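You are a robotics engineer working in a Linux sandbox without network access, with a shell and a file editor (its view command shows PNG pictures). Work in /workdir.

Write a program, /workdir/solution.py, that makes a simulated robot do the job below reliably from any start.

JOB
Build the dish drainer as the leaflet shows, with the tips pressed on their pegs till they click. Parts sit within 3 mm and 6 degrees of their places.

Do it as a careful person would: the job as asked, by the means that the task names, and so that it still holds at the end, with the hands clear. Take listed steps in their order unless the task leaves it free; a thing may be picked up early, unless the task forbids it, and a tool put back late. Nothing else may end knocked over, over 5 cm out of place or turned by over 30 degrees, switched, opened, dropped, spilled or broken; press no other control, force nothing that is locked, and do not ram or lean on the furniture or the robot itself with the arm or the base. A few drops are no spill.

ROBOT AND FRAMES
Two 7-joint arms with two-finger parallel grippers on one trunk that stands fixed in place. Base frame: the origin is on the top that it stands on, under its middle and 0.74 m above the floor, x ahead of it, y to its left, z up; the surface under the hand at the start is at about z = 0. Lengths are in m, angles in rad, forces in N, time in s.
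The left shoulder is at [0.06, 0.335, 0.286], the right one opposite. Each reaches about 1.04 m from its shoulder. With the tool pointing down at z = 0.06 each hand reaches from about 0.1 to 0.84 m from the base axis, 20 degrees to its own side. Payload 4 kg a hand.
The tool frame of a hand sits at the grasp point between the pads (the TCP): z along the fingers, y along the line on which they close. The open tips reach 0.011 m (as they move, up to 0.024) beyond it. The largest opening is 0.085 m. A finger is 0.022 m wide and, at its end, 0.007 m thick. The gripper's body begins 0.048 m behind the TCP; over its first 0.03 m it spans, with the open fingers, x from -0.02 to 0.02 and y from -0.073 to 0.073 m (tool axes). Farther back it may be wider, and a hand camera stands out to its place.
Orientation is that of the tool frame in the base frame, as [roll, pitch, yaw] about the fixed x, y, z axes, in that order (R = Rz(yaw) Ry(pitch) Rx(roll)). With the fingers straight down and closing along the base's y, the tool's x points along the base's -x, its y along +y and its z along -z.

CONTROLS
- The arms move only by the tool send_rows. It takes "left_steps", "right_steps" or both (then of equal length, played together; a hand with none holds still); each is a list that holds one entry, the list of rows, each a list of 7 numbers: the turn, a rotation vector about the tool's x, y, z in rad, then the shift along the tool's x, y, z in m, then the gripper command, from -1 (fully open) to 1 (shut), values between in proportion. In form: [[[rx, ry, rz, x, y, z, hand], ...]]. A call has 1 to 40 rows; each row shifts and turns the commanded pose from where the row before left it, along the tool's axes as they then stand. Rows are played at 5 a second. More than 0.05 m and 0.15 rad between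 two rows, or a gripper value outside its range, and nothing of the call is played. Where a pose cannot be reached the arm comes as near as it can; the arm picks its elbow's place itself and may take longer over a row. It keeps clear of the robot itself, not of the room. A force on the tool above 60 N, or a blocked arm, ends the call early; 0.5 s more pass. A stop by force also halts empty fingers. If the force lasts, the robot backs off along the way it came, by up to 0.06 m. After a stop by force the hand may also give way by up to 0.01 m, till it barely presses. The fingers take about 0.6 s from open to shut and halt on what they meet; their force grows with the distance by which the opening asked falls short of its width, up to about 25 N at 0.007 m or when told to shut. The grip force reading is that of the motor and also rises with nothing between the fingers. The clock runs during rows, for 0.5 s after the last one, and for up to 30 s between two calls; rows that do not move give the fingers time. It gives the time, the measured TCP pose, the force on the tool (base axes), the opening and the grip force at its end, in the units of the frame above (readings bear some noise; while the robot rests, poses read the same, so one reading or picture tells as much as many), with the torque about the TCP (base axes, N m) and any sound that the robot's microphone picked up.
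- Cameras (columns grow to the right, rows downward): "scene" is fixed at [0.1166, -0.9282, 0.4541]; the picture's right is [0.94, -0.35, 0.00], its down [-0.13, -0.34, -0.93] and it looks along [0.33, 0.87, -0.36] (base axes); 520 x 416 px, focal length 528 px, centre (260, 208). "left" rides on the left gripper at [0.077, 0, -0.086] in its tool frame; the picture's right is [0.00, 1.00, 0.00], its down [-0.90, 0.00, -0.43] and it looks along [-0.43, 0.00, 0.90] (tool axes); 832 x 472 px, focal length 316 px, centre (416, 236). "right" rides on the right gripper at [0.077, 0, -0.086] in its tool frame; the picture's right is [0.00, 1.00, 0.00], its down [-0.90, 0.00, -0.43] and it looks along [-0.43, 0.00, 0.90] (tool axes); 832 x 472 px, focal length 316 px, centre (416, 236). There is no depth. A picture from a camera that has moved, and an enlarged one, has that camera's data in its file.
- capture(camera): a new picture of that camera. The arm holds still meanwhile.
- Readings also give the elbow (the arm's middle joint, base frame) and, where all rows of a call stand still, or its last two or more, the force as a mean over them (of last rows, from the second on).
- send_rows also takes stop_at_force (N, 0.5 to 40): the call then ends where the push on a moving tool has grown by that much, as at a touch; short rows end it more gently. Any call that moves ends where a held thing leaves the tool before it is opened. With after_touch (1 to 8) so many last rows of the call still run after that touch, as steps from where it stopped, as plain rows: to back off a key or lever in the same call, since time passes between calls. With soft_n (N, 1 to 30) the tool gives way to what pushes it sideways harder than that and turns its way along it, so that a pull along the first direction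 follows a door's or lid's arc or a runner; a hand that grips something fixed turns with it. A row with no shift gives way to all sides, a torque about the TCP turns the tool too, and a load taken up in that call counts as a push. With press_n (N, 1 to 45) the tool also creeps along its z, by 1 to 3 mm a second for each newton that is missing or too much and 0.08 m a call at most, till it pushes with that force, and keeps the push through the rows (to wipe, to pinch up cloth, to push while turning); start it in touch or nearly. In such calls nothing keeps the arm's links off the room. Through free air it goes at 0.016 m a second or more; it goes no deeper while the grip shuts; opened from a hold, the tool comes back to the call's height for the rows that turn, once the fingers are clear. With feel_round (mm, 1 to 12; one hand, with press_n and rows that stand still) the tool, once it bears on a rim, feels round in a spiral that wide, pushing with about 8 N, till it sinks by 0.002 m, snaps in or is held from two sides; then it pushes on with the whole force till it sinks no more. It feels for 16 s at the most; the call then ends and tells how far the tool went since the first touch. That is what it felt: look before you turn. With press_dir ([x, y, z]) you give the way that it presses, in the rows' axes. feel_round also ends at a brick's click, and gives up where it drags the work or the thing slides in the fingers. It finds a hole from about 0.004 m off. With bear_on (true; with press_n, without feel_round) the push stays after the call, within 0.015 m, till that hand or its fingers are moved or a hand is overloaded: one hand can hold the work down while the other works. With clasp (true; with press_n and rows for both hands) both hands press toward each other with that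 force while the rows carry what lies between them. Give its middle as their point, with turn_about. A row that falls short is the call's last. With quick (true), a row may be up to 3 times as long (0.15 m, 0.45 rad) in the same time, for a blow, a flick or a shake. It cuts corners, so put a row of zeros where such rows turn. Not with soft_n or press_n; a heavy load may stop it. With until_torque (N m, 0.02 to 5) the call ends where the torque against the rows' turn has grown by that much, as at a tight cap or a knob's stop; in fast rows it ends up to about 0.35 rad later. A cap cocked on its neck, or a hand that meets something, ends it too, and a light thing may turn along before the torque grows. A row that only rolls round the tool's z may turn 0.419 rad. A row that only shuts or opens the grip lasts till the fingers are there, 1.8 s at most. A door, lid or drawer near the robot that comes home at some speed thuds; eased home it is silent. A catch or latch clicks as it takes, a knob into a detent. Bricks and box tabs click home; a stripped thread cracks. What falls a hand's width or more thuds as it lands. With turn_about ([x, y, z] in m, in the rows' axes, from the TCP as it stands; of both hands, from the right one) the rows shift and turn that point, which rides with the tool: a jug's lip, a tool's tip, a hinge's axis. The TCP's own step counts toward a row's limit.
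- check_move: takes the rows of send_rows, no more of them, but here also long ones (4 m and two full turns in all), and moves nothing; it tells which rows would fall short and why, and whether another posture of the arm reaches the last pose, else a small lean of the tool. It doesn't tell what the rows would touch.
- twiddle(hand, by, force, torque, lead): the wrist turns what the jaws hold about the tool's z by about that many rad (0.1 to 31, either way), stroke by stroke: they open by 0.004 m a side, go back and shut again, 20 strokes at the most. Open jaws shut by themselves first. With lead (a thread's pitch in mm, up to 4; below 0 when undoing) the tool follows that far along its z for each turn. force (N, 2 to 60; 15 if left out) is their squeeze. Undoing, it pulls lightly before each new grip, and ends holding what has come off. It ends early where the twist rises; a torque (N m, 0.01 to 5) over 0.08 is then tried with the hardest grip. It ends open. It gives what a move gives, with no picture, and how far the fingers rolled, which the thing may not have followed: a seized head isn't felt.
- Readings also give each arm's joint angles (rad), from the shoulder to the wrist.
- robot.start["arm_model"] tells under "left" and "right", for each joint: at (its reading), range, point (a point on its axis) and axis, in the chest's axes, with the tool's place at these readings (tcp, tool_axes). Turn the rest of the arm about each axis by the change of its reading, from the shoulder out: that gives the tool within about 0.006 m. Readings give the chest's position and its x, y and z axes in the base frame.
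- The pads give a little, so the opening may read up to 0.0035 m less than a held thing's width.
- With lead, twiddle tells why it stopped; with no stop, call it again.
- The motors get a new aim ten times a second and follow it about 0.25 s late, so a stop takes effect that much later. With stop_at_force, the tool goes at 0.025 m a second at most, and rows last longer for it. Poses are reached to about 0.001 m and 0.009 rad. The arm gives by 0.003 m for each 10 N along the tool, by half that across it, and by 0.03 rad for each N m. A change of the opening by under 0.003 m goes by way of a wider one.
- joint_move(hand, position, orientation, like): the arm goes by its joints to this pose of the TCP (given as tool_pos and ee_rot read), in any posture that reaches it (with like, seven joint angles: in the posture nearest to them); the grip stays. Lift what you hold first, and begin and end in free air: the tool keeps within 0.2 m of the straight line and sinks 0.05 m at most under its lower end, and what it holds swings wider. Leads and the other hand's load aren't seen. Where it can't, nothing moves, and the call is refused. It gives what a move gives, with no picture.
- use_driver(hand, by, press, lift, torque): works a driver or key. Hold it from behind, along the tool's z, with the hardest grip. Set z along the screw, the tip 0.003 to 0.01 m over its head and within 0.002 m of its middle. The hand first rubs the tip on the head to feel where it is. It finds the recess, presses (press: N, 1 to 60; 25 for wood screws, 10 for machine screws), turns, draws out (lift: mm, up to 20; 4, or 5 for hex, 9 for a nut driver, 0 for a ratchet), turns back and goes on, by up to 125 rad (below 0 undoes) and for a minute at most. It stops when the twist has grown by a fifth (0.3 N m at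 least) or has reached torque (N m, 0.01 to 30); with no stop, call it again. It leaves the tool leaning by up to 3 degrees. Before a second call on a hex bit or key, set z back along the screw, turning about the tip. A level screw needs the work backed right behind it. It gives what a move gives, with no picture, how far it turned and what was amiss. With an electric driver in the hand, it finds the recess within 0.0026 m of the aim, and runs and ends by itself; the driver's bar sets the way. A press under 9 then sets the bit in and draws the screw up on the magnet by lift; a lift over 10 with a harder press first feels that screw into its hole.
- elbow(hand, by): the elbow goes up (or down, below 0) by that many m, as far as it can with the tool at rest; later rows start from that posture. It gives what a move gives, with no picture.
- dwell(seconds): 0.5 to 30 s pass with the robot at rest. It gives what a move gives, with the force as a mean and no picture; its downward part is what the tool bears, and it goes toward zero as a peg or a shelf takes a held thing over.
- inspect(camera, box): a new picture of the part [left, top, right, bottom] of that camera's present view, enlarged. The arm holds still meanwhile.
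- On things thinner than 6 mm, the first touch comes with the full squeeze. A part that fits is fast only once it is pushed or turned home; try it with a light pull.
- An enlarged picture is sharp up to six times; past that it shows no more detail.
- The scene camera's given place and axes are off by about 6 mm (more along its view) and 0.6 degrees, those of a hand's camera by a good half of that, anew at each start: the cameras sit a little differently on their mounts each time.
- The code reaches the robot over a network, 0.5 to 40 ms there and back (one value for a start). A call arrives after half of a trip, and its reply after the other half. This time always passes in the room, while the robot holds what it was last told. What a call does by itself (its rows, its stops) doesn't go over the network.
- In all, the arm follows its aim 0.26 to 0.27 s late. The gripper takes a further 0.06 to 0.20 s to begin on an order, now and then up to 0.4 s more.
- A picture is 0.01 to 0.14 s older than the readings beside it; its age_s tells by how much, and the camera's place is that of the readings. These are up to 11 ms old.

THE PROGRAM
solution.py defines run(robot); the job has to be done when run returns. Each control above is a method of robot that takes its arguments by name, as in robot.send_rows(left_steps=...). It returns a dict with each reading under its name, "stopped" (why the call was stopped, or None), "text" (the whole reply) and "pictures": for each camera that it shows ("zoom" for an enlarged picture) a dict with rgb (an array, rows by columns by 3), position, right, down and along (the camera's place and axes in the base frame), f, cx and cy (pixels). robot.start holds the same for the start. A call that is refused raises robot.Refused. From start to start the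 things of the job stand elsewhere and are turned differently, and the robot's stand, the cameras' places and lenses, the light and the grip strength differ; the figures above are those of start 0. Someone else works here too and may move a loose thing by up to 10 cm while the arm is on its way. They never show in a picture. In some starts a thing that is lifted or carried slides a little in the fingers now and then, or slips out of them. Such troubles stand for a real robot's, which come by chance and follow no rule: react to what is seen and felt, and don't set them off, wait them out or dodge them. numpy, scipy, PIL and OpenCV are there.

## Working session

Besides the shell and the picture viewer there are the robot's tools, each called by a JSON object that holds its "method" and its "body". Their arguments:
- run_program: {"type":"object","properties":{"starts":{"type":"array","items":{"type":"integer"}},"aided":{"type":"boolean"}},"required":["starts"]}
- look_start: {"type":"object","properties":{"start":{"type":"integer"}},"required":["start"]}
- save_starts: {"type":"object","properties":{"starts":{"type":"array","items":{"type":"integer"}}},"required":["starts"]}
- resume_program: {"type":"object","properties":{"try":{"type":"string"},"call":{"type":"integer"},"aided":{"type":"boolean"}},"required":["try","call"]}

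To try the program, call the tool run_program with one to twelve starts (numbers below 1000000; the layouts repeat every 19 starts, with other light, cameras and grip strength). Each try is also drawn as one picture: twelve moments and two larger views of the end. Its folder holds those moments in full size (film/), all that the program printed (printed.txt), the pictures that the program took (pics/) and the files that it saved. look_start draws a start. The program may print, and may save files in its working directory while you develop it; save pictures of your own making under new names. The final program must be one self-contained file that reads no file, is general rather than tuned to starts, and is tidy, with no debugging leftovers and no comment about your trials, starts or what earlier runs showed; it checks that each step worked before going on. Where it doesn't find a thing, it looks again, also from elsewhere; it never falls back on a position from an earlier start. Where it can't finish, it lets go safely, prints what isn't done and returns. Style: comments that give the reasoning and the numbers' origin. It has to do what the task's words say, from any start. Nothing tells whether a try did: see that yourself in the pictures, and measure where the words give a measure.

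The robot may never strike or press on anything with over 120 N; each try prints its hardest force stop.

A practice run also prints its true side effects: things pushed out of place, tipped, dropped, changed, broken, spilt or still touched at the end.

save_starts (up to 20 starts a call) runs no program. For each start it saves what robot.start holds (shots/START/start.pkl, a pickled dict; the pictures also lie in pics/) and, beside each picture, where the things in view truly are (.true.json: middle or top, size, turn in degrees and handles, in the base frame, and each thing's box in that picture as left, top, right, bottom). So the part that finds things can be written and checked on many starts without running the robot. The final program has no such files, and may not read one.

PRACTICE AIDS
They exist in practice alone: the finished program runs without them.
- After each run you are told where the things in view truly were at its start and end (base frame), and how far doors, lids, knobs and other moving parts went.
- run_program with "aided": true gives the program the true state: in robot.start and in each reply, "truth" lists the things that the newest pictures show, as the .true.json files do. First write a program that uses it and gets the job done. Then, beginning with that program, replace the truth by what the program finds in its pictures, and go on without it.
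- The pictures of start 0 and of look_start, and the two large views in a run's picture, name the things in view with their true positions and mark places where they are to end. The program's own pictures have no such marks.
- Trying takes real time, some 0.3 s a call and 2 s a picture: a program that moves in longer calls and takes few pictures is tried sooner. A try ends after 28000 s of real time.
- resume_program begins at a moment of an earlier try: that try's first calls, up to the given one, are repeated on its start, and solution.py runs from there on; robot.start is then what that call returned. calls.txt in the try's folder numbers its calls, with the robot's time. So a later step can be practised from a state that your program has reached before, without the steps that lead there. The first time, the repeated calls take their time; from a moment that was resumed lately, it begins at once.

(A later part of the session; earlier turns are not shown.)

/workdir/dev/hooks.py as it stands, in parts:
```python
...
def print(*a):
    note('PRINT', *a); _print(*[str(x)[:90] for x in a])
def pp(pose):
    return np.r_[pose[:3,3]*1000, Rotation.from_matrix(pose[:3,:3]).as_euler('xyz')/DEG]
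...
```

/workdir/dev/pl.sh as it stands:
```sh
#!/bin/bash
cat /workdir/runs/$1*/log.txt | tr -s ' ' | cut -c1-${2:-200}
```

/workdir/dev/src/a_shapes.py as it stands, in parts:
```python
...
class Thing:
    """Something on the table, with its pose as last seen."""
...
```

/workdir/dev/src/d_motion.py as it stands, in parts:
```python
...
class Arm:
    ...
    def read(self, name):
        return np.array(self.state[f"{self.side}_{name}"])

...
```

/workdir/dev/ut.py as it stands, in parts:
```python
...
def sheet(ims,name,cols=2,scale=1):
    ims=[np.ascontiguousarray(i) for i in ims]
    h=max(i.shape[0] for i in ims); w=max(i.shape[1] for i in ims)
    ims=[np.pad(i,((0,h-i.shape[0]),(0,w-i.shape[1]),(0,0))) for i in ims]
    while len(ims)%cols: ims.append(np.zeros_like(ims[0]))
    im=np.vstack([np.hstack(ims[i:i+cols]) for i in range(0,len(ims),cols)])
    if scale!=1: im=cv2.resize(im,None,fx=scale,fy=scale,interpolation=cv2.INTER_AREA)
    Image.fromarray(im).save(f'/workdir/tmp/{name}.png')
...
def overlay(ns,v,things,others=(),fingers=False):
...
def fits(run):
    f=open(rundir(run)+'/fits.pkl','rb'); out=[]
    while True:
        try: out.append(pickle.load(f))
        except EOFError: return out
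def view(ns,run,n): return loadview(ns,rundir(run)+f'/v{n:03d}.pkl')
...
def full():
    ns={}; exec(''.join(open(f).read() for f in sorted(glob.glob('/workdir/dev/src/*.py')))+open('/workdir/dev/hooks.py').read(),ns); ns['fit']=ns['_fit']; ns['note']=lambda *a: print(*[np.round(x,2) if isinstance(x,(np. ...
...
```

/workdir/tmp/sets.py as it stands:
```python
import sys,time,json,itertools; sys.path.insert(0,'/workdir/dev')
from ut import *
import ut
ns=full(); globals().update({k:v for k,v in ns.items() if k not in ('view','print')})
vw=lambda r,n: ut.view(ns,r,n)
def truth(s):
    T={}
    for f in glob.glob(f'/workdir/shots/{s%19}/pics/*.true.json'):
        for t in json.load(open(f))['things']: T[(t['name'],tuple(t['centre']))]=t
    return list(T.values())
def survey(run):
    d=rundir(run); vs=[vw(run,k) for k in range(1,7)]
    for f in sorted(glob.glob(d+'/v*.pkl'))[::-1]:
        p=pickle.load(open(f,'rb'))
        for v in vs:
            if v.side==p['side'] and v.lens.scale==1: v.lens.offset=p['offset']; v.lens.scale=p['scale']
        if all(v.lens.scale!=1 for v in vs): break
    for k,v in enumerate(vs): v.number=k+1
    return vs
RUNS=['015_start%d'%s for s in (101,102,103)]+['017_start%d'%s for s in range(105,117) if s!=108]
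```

```bash
cd /workdir; for d in runs/019*; do echo "== $d"; cat $d/log.txt | tr -s ' ' | awk '/CHECKPOINT .* inspect/{exit} {print}' | grep -n 'DROPPED\|PRINT\|blocked\|on the rim\|stuck\|again\|correcting\|check_move' | awk -F: '{k=$2$3; if (seen[k]++<1) print}' | cut -c1-130 | head -12; done
```

```text
== runs/019_start117
23: on the rim !!
24: STOPPED stopped in row 2 (right hand): it sank and bears again, or is held from two sides; the commanded pos
27: stuck !!
32: again !!
108:PRINT rail 1: it does not go in
112: check_move !! right hand would fall short: row 2, 3, 4, 5 (row 2: joint 6 at its end (1 is at the shoulder); short by 0.027 m
142: STOPPED stopped in row 2 (left hand): it sank and bears again, or is held from two sides; the commanded pose
153:PRINT hoop 4: it is not where it was
172:PRINT hoop 4: the low hoop that is missing was not found
341:PRINT hoop 3: it is not where it was
374:PRINT hoop 3: it is not in its seat
383:PRINT hoop 3: it is not between the fingers
== runs/019_start118
22: on the rim !!
28: correcting left 0.14 0.03
53: STOPPED stopped in row 2 (right hand): it sank and bears again, or is held from two sides; the commanded pos
96: correcting right 0.44 0.02
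134: again !!
== runs/019_start119
31:PRINT rail 2: it is not where it was
141: correcting left 1.45 0.02
160: stuck !!
266: DROPPED !! [ 426.69 -145.69 118.67 -0.89 -0.23 -89.42] 0.0 1008.9
267:PRINT divider 1: it slipped out of the fingers
294:PRINT divider 2: there is none that a hand can get at
== runs/019_start120
== runs/019_start121
55: on the rim !!
78: correcting left 0.42 0.02
205:PRINT tip 2: it is not between the fingers
227:PRINT tip 3: it is not between the fingers
== runs/019_start122
76: correcting left 0.45 0.02
99: correcting left 0.48 0.02
226: DROPPED !! [ 246.38 -154.41 148.39 1.25 11.37 -73.23] 0.0 664.3
227:PRINT tip 3: it slipped out of the fingers
230:PRINT tip 3: there is none that a hand can get at
257: DROPPED !! [ 253.2 -511.58 35.55 0.09 -0.11 128.32] 0.0 758.0
258:PRINT cup: it slipped out of the fingers
271: on the rim !!
272: STOPPED stopped in row 2 (right hand): it sank and bears again, or is held from two sides; the commanded pos
== runs/019_start123
15: blocked !! [-3.92 1.19 1.29]
16:PRINT rail 1: the fingers met something on their way to it
41: DROPPED !! [ 365.56 -113.52 67.75 -0.03 0.09 -90.23] 0.0 266.3
42:PRINT rail 2: it slipped out of the fingers
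49: correcting right 0.53 0.03
== runs/019_start124
22: on the rim !!
23: STOPPED stopped in row 2 (left hand): it sank and bears again, or is held from two sides; the commanded pose
130: again !!
195:PRINT tip 1: it is not between the fingers
256: STOPPED stopped in row 2 (right hand): it sank and bears again, or is held from two sides; the commanded pos
== runs/019_start125
73: on the rim !!
96: correcting left 0.44 0.02
117: again !!
125: stuck !!
203: STOPPED stopped in row 2 (right hand): it sank and bears again, or is held from two sides; the commanded pos
293:PRINT divider 1: the right arm fell short of its pose
401: DROPPED !! [ 423.65 -304.94 42.99 -4.1 0. -76.18] 0.0 1516.3
402:PRINT divider 2: it slipped out of the fingers
410:PRINT divider 2: the right arm fell short of its pose
== runs/019_start126
32:PRINT rail 2: it is not between the fingers
79: on the rim !!
81: again !!
== runs/019_start127
38: on the rim !!
39: STOPPED stopped in row 2 (right hand): it sank and bears again, or is held from two sides; the commanded pos
207:PRINT tip 2: it is not between the fingers
230:PRINT tip 3: it is not between the fingers
== runs/019_start128
232: on the rim !!
233: STOPPED stopped in row 2 (right hand): it sank and bears again, or is held from two sides; the commanded pos
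269: stuck !!
```

```bash
cd /workdir; dev/pl.sh 019_start117 150 | sed -n '1,60p;104,156p'
```

```text
 found tray and rim (413 30 0 | 0 0 -89) 0.47 (441 445 0 | 0 0 -88) -0.01
 found leaflet (572 53 0 | 0 0 -1) 0.58 (585 239 0 | 0 0 -154) 0.11
calibrated right 4 0.85 [414.44 29.58 0.06 0. 0. -89.91] [-3.42 2.22 6.9 2.27 -1.31 -6.79] 100.03
calibrated left 4 0.89 [414.69 30.25 0.05 0. 0. -89.95] [-2.35 0.61 -2.18 0.25 1.21 7.89] 99.95
 found full hoop holder (428 345 0 | 0 0 -84) 0.84
 found full peg holder (468 -228 0 | 0 0 -78) 0.87
 found rail (151 -200 0 | 0 0 97) 0.83 (151 129 0 | 0 0 49) 0.82
 found cup (359 -356 0 | 0 0 163) 0.92
 found tip (235 -234 0 | 0 0 0) 0.91 (252 -396 0 | 0 0 0) 0.90 (596 -332 0 | 0 0 0) 0.77 (583 -251 0 | 0 0 0) 0.30
CHECKPOINT 52 rail 1 real 281
rail 1
 grip right cost 1.23 site [ 0. 0. 14.] 34.0 0.0 [151.24 129.2 26.44 180. -0. 49.91] [464.64 88.29 34.93 180. -0. 90.05] 106.5
 pre-pick [ 0.31 0.08 0.23 0. 0. -0. ]
 there? [-0.1 0.06 0.36 0.17 0.28 0. ] 1.0 0.93 0.64 15 
 there? [-5.5 -2.91 0.06 0.48 0.2 -0.97] 0.68 0.63 0.51 16 
 closed 22.4 22.0 [-1.1 -0.1 -0.1] [ 2.1 -1.01 0.13]
 held [-6.65 0.3 -0.26 0.02 0.03 0.92] 0.64 0.47 17 !!
 drainer [-0.14 -0.11 -0.02] 0.71 0.12 
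 held [-0.12 0.01 0.16 0.01 -0. 0.07] 0.64 0.47 18 
 held [-0.01 0.01 0.03 0.04 -0.02 0. ] 0.64 0.47 18 
 base tray [-0.03 -0.25 -0.04] 0.42 0.05
 sink 16 3 -> [ 0.21 -0.45 17.16] [-1.1 -0.2 -0.1]
 on the rim !!
 STOPPED stopped in row 2 (right hand): it sank and bears again, or is held from two sides; the commanded pos
 sink 16 3 -> [0.66 0.47 4.61] [-0.2 0. 2.2]
 sink 3 5 -> [0.68 0.57 4.61] [ 0.2 -0.7 1.9]
 stuck !!
 sink 3 5 -> [0.84 0.49 4.51] [-1.2 -0.3 6.3]
 stuck !!
 sink 3 5 -> [0.84 0.39 4.51] [-0.4 -0.4 5.1]
 stuck !!
 again !!
 held [ 1.2 -0.01 0.39 0.06 7.6 -0.87] 0.57 0.55 19 !!
 drainer [0.24 0.05 0.03] 0.77 0.09 
 held [ 0.02 -0. -0.03 0.02 0.14 0.01] 0.59 0.55 20 
 held [ 0.01 0.01 0.02 0.05 -0.05 0. ] 0.59 0.55 20 
 base tray [ 0.25 0.28 -0.11] 0.95 0.05
 sink 16 3 -> [-0.32 1.78 16.6 ] [0.3 0.3 1.5]
 sink 3 5 -> [-0.62 1.28 4.7 ] [-0.4 -0.8 4.3]
 stuck !!
 sink 3 5 -> [0.18 2.05 4.69] [-0.7 -2.2 5.4]
 stuck !!
 sink 3 5 -> [0.12 2.25 4.69] [-0.5 -0.7 5.7]
 stuck !!
 again !!
 held [ 1.33 0.01 0.02 0.01 9.25 -0.03] 0.59 0.55 21 !!
 drainer [ 0.29 0.06 -0.11] 0.91 0.12 
 held [-0.02 0.01 0.02 0. 0.08 0.02] 0.63 0.55 22 
 held [-0. 0. 0. 0.01 0. 0. ] 0.63 0.55 22 
 base tray [ 0.05 0.01 -0.05] 0.78 0.08
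 sink 16 3 -> [ 1.05 1.22 16.57] [-1.1 -1.4 1.6]
 sink 3 5 -> [0.14 3.21 4.47] [-0.6 -1.1 4.9]
 sink -2 2.5 -> [0.14 3.16 4.57] [ 0.1 -0.2 1.5]
 stuck !!
 sink 3 5 -> [0.67 2.04 4.27] [-2.8 -0.7 4. ]
 sink -2 2.5 -> [0.57 1.93 4.37] [-1.4 -0.6 1. ]
 stuck !!
 sink 3 5 -> [0.8 2.13 4.27] [-1. 0. 4.3]
 sink -2 2.5 -> [0.67 2.13 4.37] [ 0.4 -0.2 0.4]
 stuck !!
 sink 3 5 -> [0.67 2.82 4.34] [-1.6 -2. 6.7]
 sink -2 2.5 -> [0.29 2.42 4.77] [-0.4 0.8 1.5]
 stuck !!
 again !!
PRINT rail 1: it does not go in
CHECKPOINT 156 trouble real 579
 held [ 0.17 -0.06 -0.18 -0.01 -1.83 -0.06] 0.53 0.29 29 
 sink -2 3 -> [-1.99 -0.3 1.26] [-0.9 1.2 0.7]
 check_move !! right hand would fall short: row 2, 3, 4, 5 (row 2: joint 6 at its end (1 is at the shoulder); short by 0.027 m and 0.017 rad; another 
 by joints !! [ 1.18 1.32 -0.06 0.52 -0.19 2. -0.36]
 settle rail [ 195.06 183.92 0. 0.54 0.01 -130.04] 0.99 0.96 low -0.12 False [33, 34, 35]
 grip right cost 2.6 site [18. 0. 14.] 34.0 0.0 [183.29 170.3 26.5 179.46 -0.01 49.96] [464.63 69.64 34.93 180. 0. 89.97] 349.4
 pre-pick [ 0.48 0.16 0.06 0. -0. -0.04]
 there? [-0.13 0.01 0.3 0.03 0.35 -0.01] 1.0 0.94 0.59 36 
 there? [ 0.25 0.2 0.19 -0.05 0.16 0. ] 1.0 0.99 0.53 37 
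 closed 21.9 21.5 [ 0.4 -0.6 0.2] [-1.4 -0.84 0.53]
 held [-1.22 0.29 0.32 -0.01 0.39 0. ] 0.95 0.49 38 
 drainer [ 0.09 0.43 -0.01] 0.85 0.07 
 held [-0.05 0. 0.07 0.01 0.02 0. ] 0.96 0.49 39 
 base tray [0.25 0.13 0.03] 0.84 0.02
 sink 16 3 -> [ 0.08 0.88 15.73] [-0.4 -0.3 -0.1]
 sink 3 5 -> [0.08 0.98 3.53] [ 0.2 -1. 0.8]
 sink -2 2.5 -> [ 0.18 1.02 -0.06] [-0.6 0.1 0.3]
 placed rail 1 [-0.15 -0.36 0.64 0.52 0.52 -0.05] miss 0.78 0.97 0.59 
 there? [-0.16 0. 0.29 0.01 0.1 -0. ] 0.96 0.96 0.58 40 
CHECKPOINT 215 rail 2 real 698
rail 2
 grip left cost 2.72 site [54. 0. 14.] 34.0 0.0 [ 144.33 -147.15 26.38 180. 0. -82.56] [ 364.63 141.54 34.94 -180. -0. -89.97] 393.5
 pre-pick [ 1.09 -0.5 0.18 -0. 0. 0.08]
 there? [-0.18 -0.02 0.46 -0.06 0.49 0.01] 1.0 0.97 0.53 41 
 there? [-0.12 -0.32 0.19 0.06 0.29 -0. ] 0.99 0.96 0.56 42 
 closed 22.1 21.8 [-0.2 -0.9 -0.2] [-0.51 1.42 0.54]
 held [-1.03 -0.27 -0.08 0.08 -2.08 0.11] 0.91 0.49 43 
 drainer [-0.23 -0.22 -0.02] 0.97 0.46 
 held [-0.07 -0.01 0.14 0.02 -0.06 -0.01] 0.91 0.49 44 
 base tray [0. 0. 0.] 0.0 0.0
 sink 16 3 -> [ 1.07 0.33 17.64] [-0.7 -1.4 -1.7]
 on the rim !!
 STOPPED stopped in row 2 (left hand): it sank and bears again, or is held from two sides; the commanded pose
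 sink 16 3 -> [-0.3 -0.57 0.27] [ 0.3 0.1 -0.3]
 sink 3 5 -> [-0.3 -0.57 0.27] [ 0.3 0.1 -0.3]
 sink -2 2.5 -> [-0.24 -0.57 0.28] [-0.2 -0.6 0.8]
 placed rail 2 [-0.27 0.53 0.93 -0.05 0.77 0.08] miss 1.09 0.95 0.52 
 there? [-0.14 -0.01 0.43 0.11 0.18 0.02] 0.95 0.93 0.53 45 
CHECKPOINT 242 hoop 4 real 783
hoop 4
 grip left cost 0.57 site [ 0. 0. 70.] 24.0 0.0 [345.09 336.59 87.7 179.51 0. -84.07] [414.28 51.95 88.24 180. 0. 0.21] 456.5
 pre-pick [-0. 0. 0. 0. 0. 0.]
 there? [-0. 0. 0. 0. 0. 0.] 0.0 0.02 0.28 46 !!
PRINT hoop 4: it is not where it was
CHECKPOINT 246 trouble real 788
 settle low hoop [451.2 378.99 63.72 106.14 -79.13 10.53] 0.38 0.15 low 8.74 True [50, 51, 52]
 by joints !! [-0.64 0.54 -1.01 1.66 0.48 1.22 1.64]
```

```bash
cd /workdir; cat > tmp/t22.py <<'E'
import glob,re,collections,sys,numpy as np
S=collections.defaultdict(list)
for d in sorted(glob.glob(f'/workdir/runs/{sys.argv[1]}*')):
    L=open(d+'/log.txt').read().split('\n'); seat=None
    for i,l in enumerate(L):
        if 'CHECKPOINT' in l and 'inspect' in l: break
        if re.match(r'(rail|hoop|peg|tip|cup|divider)( \d)?$',l): seat=l; n=0
        def num(l): return [float(x) for x in re.findall(r'-?\d+\.?\d*',l)]
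        if 'pre-pick' in l:
            n+=1
            if n>2: continue
            k=seat.split()[0]
            if k=='hoop': k='low' if seat[-1] in '45' else 'tall'
            a=num(L[i+1]); S[k,'pre'].append((a[6]+a[7],a[6],np.linalg.norm(a[:3]),d[-3:]))
            if 'there?' in L[i+2]: a=num(L[i+2]); S[k,'in'].append((a[6]+a[7],a[6],np.linalg.norm(a[:3]),d[-3:]))
        if ' placed' in l:
            a=num(L[i+1]); S[k,'placed'].append((a[6]+a[7],a[6],np.linalg.norm(a[:3]),d[-3:]))
for k,v in sorted(S.items()):
    v.sort(); print(k,len(v),'median %.2f'%v[len(v)//2][0],'maxshift %.1f'%sorted(x[2] for x in v)[-2],' '.join('%.2f/%.2f/%.1f(%s)'%x for x in v[:5]))
E
python tmp/t22.py 019
```

```text
('cup', 'in') 14 median 1.69 maxshift 0.5 1.53/0.72/0.5(117) 1.55/0.77/0.3(127) 1.56/0.78/0.7(118) 1.59/0.78/0.4(122) 1.60/0.81/0.4(126)
('cup', 'placed') 11 median 1.80 maxshift 0.2 1.74/0.91/0.0(128) 1.78/0.95/0.1(120) 1.78/0.92/0.0(127) 1.79/0.94/0.0(126) 1.80/0.94/1.3(125)
('cup', 'pre') 14 median 1.77 maxshift 0.6 1.61/0.78/0.6(118) 1.65/0.91/0.1(127) 1.66/0.85/0.5(126) 1.69/0.92/0.6(122) 1.73/0.82/0.1(124)
('divider', 'in') 24 median 1.62 maxshift 2.3 1.16/0.70/0.5(124) 1.19/0.70/1.1(123) 1.44/0.73/0.6(122) 1.45/0.83/1.6(124) 1.47/0.86/1.2(123)
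('divider', 'placed') 19 median 1.94 maxshift 0.4 1.90/0.96/1.0(118) 1.90/0.97/0.0(121) 1.92/0.98/0.2(118) 1.92/0.99/0.0(123) 1.92/0.99/0.0(122)
('divider', 'pre') 24 median 1.69 maxshift 1.6 1.14/0.58/0.5(121) 1.35/0.76/0.0(124) 1.38/0.75/0.0(123) 1.38/0.75/0.1(126) 1.38/0.76/0.0(122)
('low', 'in') 22 median 1.71 maxshift 0.7 1.60/0.82/0.2(127) 1.62/0.85/0.3(118) 1.62/0.85/0.5(125) 1.62/0.86/0.6(118) 1.63/0.85/0.3(124)
('low', 'placed') 23 median 1.67 maxshift 0.3 0.00/0.00/0.0(121) 0.00/0.00/0.0(121) 1.52/0.92/0.4(128) 1.61/0.83/0.2(118) 1.63/0.85/0.1(126)
('low', 'pre') 24 median 1.80 maxshift 0.3 0.02/0.00/0.0(117) 0.09/0.05/0.0(117) 1.68/0.75/0.2(118) 1.73/0.80/0.2(127) 1.76/0.82/0.2(118)
('peg', 'in') 36 median 1.78 maxshift 0.6 1.41/1.00/0.5(124) 1.50/0.92/0.4(127) 1.50/0.98/0.4(122) 1.50/1.00/0.6(118) 1.53/1.00/0.5(124)
('peg', 'placed') 36 median 1.92 maxshift 0.2 1.91/1.00/0.1(124) 1.92/1.00/0.0(119) 1.92/1.00/0.0(126) 1.92/1.00/0.0(118) 1.92/1.00/0.0(128)
('peg', 'pre') 36 median 1.91 maxshift 0.2 1.85/0.96/0.2(119) 1.86/0.97/0.1(119) 1.87/0.97/0.2(120) 1.87/0.97/0.2(120) 1.88/0.96/0.2(122)
('rail', 'in') 26 median 1.95 maxshift 1.1 -0.01/0.00/0.0(126) 1.31/0.68/6.2(117) 1.71/0.99/0.3(119) 1.72/0.98/0.4(124) 1.74/0.93/1.1(126)
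('rail', 'placed') 27 median 1.81 maxshift 0.5 1.40/0.81/0.0(122) 1.53/0.75/0.3(127) 1.64/0.87/0.0(122) 1.66/0.80/0.1(118) 1.66/0.81/0.0(118)
('rail', 'pre') 28 median 1.94 maxshift 0.6 -0.01/0.00/0.0(119) 1.54/0.88/0.3(122) 1.60/1.00/0.1(123) 1.64/1.00/0.1(122) 1.70/0.90/0.5(127)
('tall', 'in') 37 median 1.66 maxshift 1.2 0.62/0.62/1.2(117) 0.62/0.62/1.8(117) 1.52/0.83/0.6(118) 1.54/0.93/0.4(123) 1.55/0.93/0.5(123)
('tall', 'placed') 43 median 1.89 maxshift 0.3 -0.02/0.16/0.2(117) 0.05/0.08/0.8(117) 0.22/0.13/0.3(117) 1.79/0.85/0.1(117) 1.84/0.92/0.1(118)
('tall', 'pre') 39 median 1.90 maxshift 0.5 0.06/0.08/0.5(117) 0.16/0.16/0.2(117) 1.17/0.64/0.6(117) 1.20/0.65/0.3(117) 1.80/0.85/0.2(118)
('tip', 'in') 42 median 1.47 maxshift 0.7 -0.01/0.00/0.0(124) 0.82/0.52/0.2(127) 0.83/0.52/0.2(127) 0.85/0.52/0.2(127) 0.90/0.57/0.3(121)
('tip', 'pre') 42 median 1.87 maxshift 0.4 1.49/0.77/0.5(119) 1.50/0.71/0.3(127) 1.65/0.80/0.1(121) 1.66/0.81/0.1(121) 1.66/0.85/0.0(119)
```

```bash
cd /workdir; cat tmp/world.py tmp/t13.py; dev/pl.sh 019_start122 170 | sed -n '226,233p'; dev/pl.sh 019_start119 170 | sed -n '266,296p'
```

```text
from sets import *
import os
class Fake:
    Refused=Exception
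    def __init__(s,n): s.start=pickle.load(open(f'/workdir/shots/{n%19}/start.pkl','rb'))
def world(run):
    s=int(run[-3:]); job=Job(Fake(s)); f=f'/workdir/tmp/world{s}.pkl'
    if not os.path.exists(f):
        vs=survey(run)
        tray=find_upright('tray and rim',1,vs,job.things(),job.area,.28)[0]; job.tray=Thing('tray',tray.pose); x,y,_=tray.pose[:3,3]
        job.area=(np.array([0.03, y - 0.6]), np.array([WALL_X, y + 0.52])); job.fixtures.append(Thing('neighbour',shift(x,y)))
        job.fixtures+=find_upright('leaflet',1,vs,job.things(),job.area,.2); print(job.take_stock(vs))
        pickle.dump((job.tray.pose,job.area,[(t.kind,t.pose) for t in job.fixtures[1:]],[(t.kind,t.pose) for t in job.loose]),open(f,'wb'))
        job=Job(Fake(s))
    tp,job.area,fx,lo=pickle.load(open(f,'rb')); job.tray=Thing('tray',tp); job.fixtures+=[Thing(*a) for a in fx]; job.loose=[Thing(*a) for a in lo]
    return job
def desc(g):
    if not g: return None
    a=g.tool_for(g.start); b=g.tool_for(g.goal)
    return '%s c%.1f site%s op%d sh%d sl %d/%d'%(g.arm.side[0],g.cost,(g.site.frame[:3,3]*1000).round().astype(int).tolist(),g.opening*1000,g.short*1000,180-lean(a)/DEG,180-lean(b)/DEG)
if __name__=='__main__':
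    for r in sys.argv[1:]:
        job=world([x for x in RUNS if x.endswith(r)][0]); out=[]; t0=time.time()
        for seat in job.seats:
            g,d=job.next_grip(seat,[t for t in job.loose if t.kind==seat.kind])
            if g.cost>3 or not d: out.append((seat.name,desc(g),d))
            job.loose.remove(g.thing); g.thing.pose=g.goal; seat.part=g.thing
        print(r,round(time.time()-t0),out)
from world import *
LIE={'rail':[(90,0)],'peg':[(0,-90)],'tip':[(0,90),(180,0)],'cup':[(90,0),(180,0),(0,90)],'divider':[(90,0)],'low hoop':[(90,0)],'tall hoop':[(90,0)]}
for r in sys.argv[1:]:
    job=world([x for x in RUNS if x.endswith(r)][0]); rng=np.random.default_rng(int(r))
    for seat in job.seats:
        g,d=job.next_grip(seat,[t for t in job.loose if t.kind==seat.kind]); th=g.thing; home=g.goal
        if rng.random()<.55:
            for k in range(300):
                u=rng.random(); p=g.start[:3,3]*u+home[:3,3]*(1-u)+rng.normal(0,.04,3); a=LIE[seat.kind][rng.integers(len(LIE[seat.kind]))]
                on=(np.abs(apply(inverse(job.tray.pose),p)[:2])<(.175,.1)).all()
                th.pose=shift(p[0],p[1],.0087*on)@turn(z=rng.uniform(0,6.3))@resting(seat.kind,turn(a[0]*DEG,a[1]*DEG))
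                cl=cloud_of(job.things(th)); cl=cl[cl[:,2]>.0087*on+.0005]
                if KDTree(cl).query(th.surface())[0].min()>.004: break
            t0=time.time(); out=[]
            for k in range(4):
                try: g,d=job.next_grip(seat,[th])
                except Trouble: out.append('NONE'); break
                out.append(desc(g))
                if d: break
                th.pose=g.goal if lean(g.goal)>.7 else shift(*g.goal[:2,3])@turn(z=heading(g.goal))
            print(r,seat.name,a,'tray' if on else '',round(time.time()-t0),'s',*out,sep=' | ',flush=True)
        job.loose.remove(th); th.pose=home; seat.part=th
 DROPPED !! [ 246.38 -154.41 148.39 1.25 11.37 -73.23] 0.0 664.3
PRINT tip 3: it slipped out of the fingers
CHECKPOINT 394 trouble real 1111
 settle tip [254.73 37.05 10.9 177.73 88.83 -88.21] 0.75 0.83 low 0.14 False [80, 81, 82]
PRINT tip 3: there is none that a hand can get at
CHECKPOINT 415 trouble real 1163
PRINT tip 3: there is none that a hand can get at
CHECKPOINT 415 trouble real 1172
 DROPPED !! [ 426.69 -145.69 118.67 -0.89 -0.23 -89.42] 0.0 1008.9
PRINT divider 1: it slipped out of the fingers
CHECKPOINT 573 trouble real 1576
 settle divider [ 457.27 -193.03 27.07 32.42 -1.74 -90.1 ] 0.93 0.88 low 25.59 False [123, 124, 125]
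 grip left cost 31.83 site [ 0. 0. 80.] 49.0 0.0 [ 465.3 -192.24 53.41 -178.22 -12.57 179.51] [ 399.3 -387.52 22.7 180. 45. 150. ] 1040.1
 pre-pick [ 0.65 -0.85 -0.64 -0.03 0.46 -0.73]
 there? [-0.17 1.09 -1.13 -0.41 -0.33 -0.18] 0.94 0.83 0.19 126 
 there? [-1.15 0.1 -0.58 -1.05 0.5 0.08] 0.82 0.78 0.18 127 
 closed 42.3 22.0 [-0.4 -0.2 3. ] [-0.46 0.32 -1.48]
 held [ 1.77 -0.26 1.4 0.72 0.1 0.86] 0.99 0.18 128 
 sink -2 3 -> [-0.95 0.32 3.8 ] [-0.4 0.2 0.5]
 settle divider [ 413.41 -396.23 2.23 89.91 -2.71 -120.12] 0.94 0.94 low -0.55 False [132, 133, 134]
 grip right cost 0.24 site [ 0. 0. 80.] 16.0 0.0 [ 416.56 -193.96 97.61 -178.43 -0.01 91.59] [ 393.03 -106.09 101.23 -180. 0. 90.11] 1132.0
 pre-pick [ 0.77 -1.12 -0.18 5.41 0.08 -1.03]
 there? [ 0.01 -0.03 -0.05 -0. 0.13 0.01] 0.93 0.75 0.12 135 
 there? [-0.02 -0.17 0.14 -0.13 -0. 0.08] 0.96 0.66 0.17 136 
 closed 4.0 18.1 [-1.4 -0.2 -0.7] [ 0.91 -1.44 -1.79]
 held [-0.35 0.16 0.19 0.04 0.23 -0.06] 0.99 0.11 137 
 drainer [-0.38 0.87 0.22] 0.6 1.54 
 held [-0.53 0.06 -0.41 -0. -0.35 0. ] 0.83 0.14 138 
 base cup [ 0.05 0.12 -0.01] 0.78 0.87
 sink 72 3 -> [ 0.69 0.46 72.6 ] [-0.3 -0.6 -0.7]
 sink 3 5 -> [0.69 0.57 1.89] [ 0.5 -0.2 -0.8]
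 sink -2 2.5 -> [0.29 0.66 0.2 ] [-0.6 -0.3 0.4]
 placed divider 1 [-0.05 -0.17 0.11 -0.17 -0.05 -0.01] miss 0.14 1.0 0.11 
 there? [-0.03 -0.06 0.07 -0.03 -0.01 -0.01] 1.0 0.94 0.11 139 
CHECKPOINT 663 divider 2 real 1811
divider 2
PRINT divider 2: there is none that a hand can get at
CHECKPOINT 663 trouble real 1818
PRINT divider 2: there is none that a hand can get at
```

```bash
cd /workdir; cp -r dev/src tmp/src_v4; dev/pl.sh 019_start121 170 | sed -n '52,84p' | cut -c1-150; cat runs/019*/log.txt | grep '  grip ' | awk '{print $4}' | sort -n | uniq | tail -22 | tr '\n' ' '
```

```text
 base rail [ 0.43 0.39 -0.08] 0.92 0.44
 base rail [ 0.01 0.63 -0.12] 1.0 0.18
 sink 17 3 -> [ 0.48 -0.43 22.59] [ 0.7 -0.7 -0.5]
 on the rim !!
 sink 17 6 -> [ 0.01 0.03 17.68] [-0.7 0.6 -0.5]
 sink 3 5 -> [-0.02 0.27 2.19] [-0.4 1.6 0.2]
 sink -2 2.5 -> [0.18 0.07 1.29] [0.2 0. 1. ]
 placed hoop 4 [ 0. -0. 0. 0. 0. 0.] miss 0.0 0.0 0.0 
 there? [ 0. -0. 0. 0. 0. 0.] 0.0 0.0 0.0 29 !!
CHECKPOINT 125 hoop 3 real 466
hoop 3
 grip left cost 0.25 site [ 0. 0. 105.] 24.0 0.0 [ 393.46 336.4 122.69 -179.63 -0. -86.88] [414.85 88.43 123.22 180. 0. -0.26] 250.2
 pre-pick [ 0.03 3.1 0.06 1.97 0. -0.2 ]
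 there? [-0.13 0.06 0.08 0. 0.1 0.03] 0.87 0.96 0.31 30 
 there? [-0.42 -0.08 0.06 0.02 0.32 0.08] 0.94 0.78 0.31 31 
 closed 12.3 44.0 [-0.3 -0.1 0.7] [-0.09 -0.38 0.61]
 held [ 0.75 -0.11 -1.1 0.29 -0.5 -0.26] 0.72 0.27 32 
 drainer [-0.15 0. -0.24] 0.66 1.99 
 held [ 0.32 0.03 0.29 -0.23 1.08 -0.01] 0.77 0.27 33 
 base rail [0.12 0.31 0.12] 0.99 0.4
 base rail [ 0.85 -1.36 0.05] 0.97 0.48
 sink 17 3 -> [ 0.34 -0.29 17.48] [-0.2 -0.2 -0.2]
 sink 3 5 -> [ 0.14 -0.49 2.98] [ 0.7 0. -0.4]
 sink -2 2.5 -> [ 0.17 -0.58 -1.12] [-0.8 -0.4 0.1]
 placed hoop 3 [-0.23 -0.39 -0.48 -1.9 -0.15 0.52] miss 2.88 0.9 0.31 !!
 there? [-0.07 -0.12 -0.15 -0.08 0.07 0.02] 0.91 0.95 0.3 34 
 correcting left 0.42 0.02
 closed 12.2 43.3 [ 0.8 -0.5 0. ] [ 0.38 -0.47 0.12]
 sink 3 5 -> [ 0.49 -0.66 2.96] [ 0.5 -1.3 0. ]
 sink -2 2.5 -> [ 0.62 -0.63 -0.44] [-0.7 -1.3 0.3]
 placed hoop 3 [-0.63 0.1 -0.57 0.25 0.01 0.99] miss 0.92 0.95 0.31 
 there? [-0.18 0. -0.14 -0. 0.12 0.01] 0.93 0.96 0.31 35 
CHECKPOINT 161 hoop 2 real 551
5.16 5.18 5.85 5.92 7.5 9.46 9.51 9.98 10.04 10.26 10.31 10.5 11.27 11.4 11.49 11.6 11.7 11.84 15.19 15.55 15.69 31.83 
```

```bash
cd /workdir; cat > tmp/t23.py <<'E'
import sys; sys.path.insert(0,'/workdir/dev')
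from ut import *
ns=full(); globals().update({k:v for k,v in ns.items() if not k.startswith('__') and k!='print'})
r='019_start121'; F=fits(r)
f=[f for f in F if f['views']==[29]][0]; v=view(ns,r,29)
print(pp(f['start']),[(k,pp(p).round().tolist()) for k,p in f['others'] if 'hoop' in k], pp(v.tool))
im=overlay(ns,v,[Thing(f['kind'],f['start'])],[],True)
sheet([im,view(ns,r,28).rgb.astype(np.uint8)],'a',2,0.8)
E
python tmp/t23.py; cat runs/019*/log.txt | grep '  grip ' | awk '$4>7' | cut -c1-150 | tr -s ' ' | awk '!s[$4]++' | head -8
```

```text
[414.7721  52.4347   8.5268   0.       0.      -0.2643] [('low hoop', [266.0, 330.0, 8.0, 1.0, 0.0, -87.0]), ('tall hoop', [308.0, 332.0, 8.0, -1.0, 0.0, -87.0]), ('tall hoop', [350.0, 334.0, 8.0, -1.0, 0.0, -87.0]), ('tall hoop', [394.0, 336.0, 8.0, 0.0, -0.0, -87.0]), ('hoop holder', [309.0, 332.0, -0.0, -0.0, 0.0, -87.0])] [ 356.5247   50.1933  140.0449  178.8444   46.1437 -179.4053]
 grip left cost 9.51 site [ 0. 0. 70.] 24.0 0.0 [382.86 340.83 94.12 164.74 0. 95.93] [414. 55.61 94.68 165. 0. 0.25] 908.4
 grip right cost 10.04 site [-50. 0. 67.] 18.0 0.0 [ 364.79 85.41 54.22 -179.99 -45.54 89.31] [ 463.99 67.47 83.09 -180. 45. -90
 grip right cost 10.31 site [-50. 0. 67.] 18.0 0.0 [ 364.8 85.65 53.63 -179.97 -45.41 89.24] [ 463.99 67.47 83.09 -180. 45. -90
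 grip right cost 9.46 site [-50. 0. 67.] 18.0 0.0 [ 365.42 84.85 57.26 -175.98 -47.5 86.23] [ 463.99 67.47 83.09 -180. 45. -90.
 grip right cost 10.26 site [-50. 0. 67.] 18.0 0.0 [ 364.87 85.58 53.74 -179.87 -45.45 89.22] [ 463.99 67.47 83.09 -180. 45. -90
 grip right cost 11.4 site [-50. 0. 59.] 18.0 0.0 [ 364.53 92.51 53.33 -179.95 -45.59 89.73] [ 463.99 67.47 75.09 -180. 45. -90.
 grip right cost 11.27 site [-50. 0. 59.] 18.0 0.0 [ 364.62 92.52 53.84 -179.93 -45.76 89.7 ] [ 463.99 67.47 75.09 -180. 45. -90
 grip right cost 10.5 site [-50. 0. 67.] 18.0 0.0 [ 364.54 84.77 54.26 -179.81 -45.2 89.59] [463.93 103.47 83.09 180. 45. -90.18] 49
```

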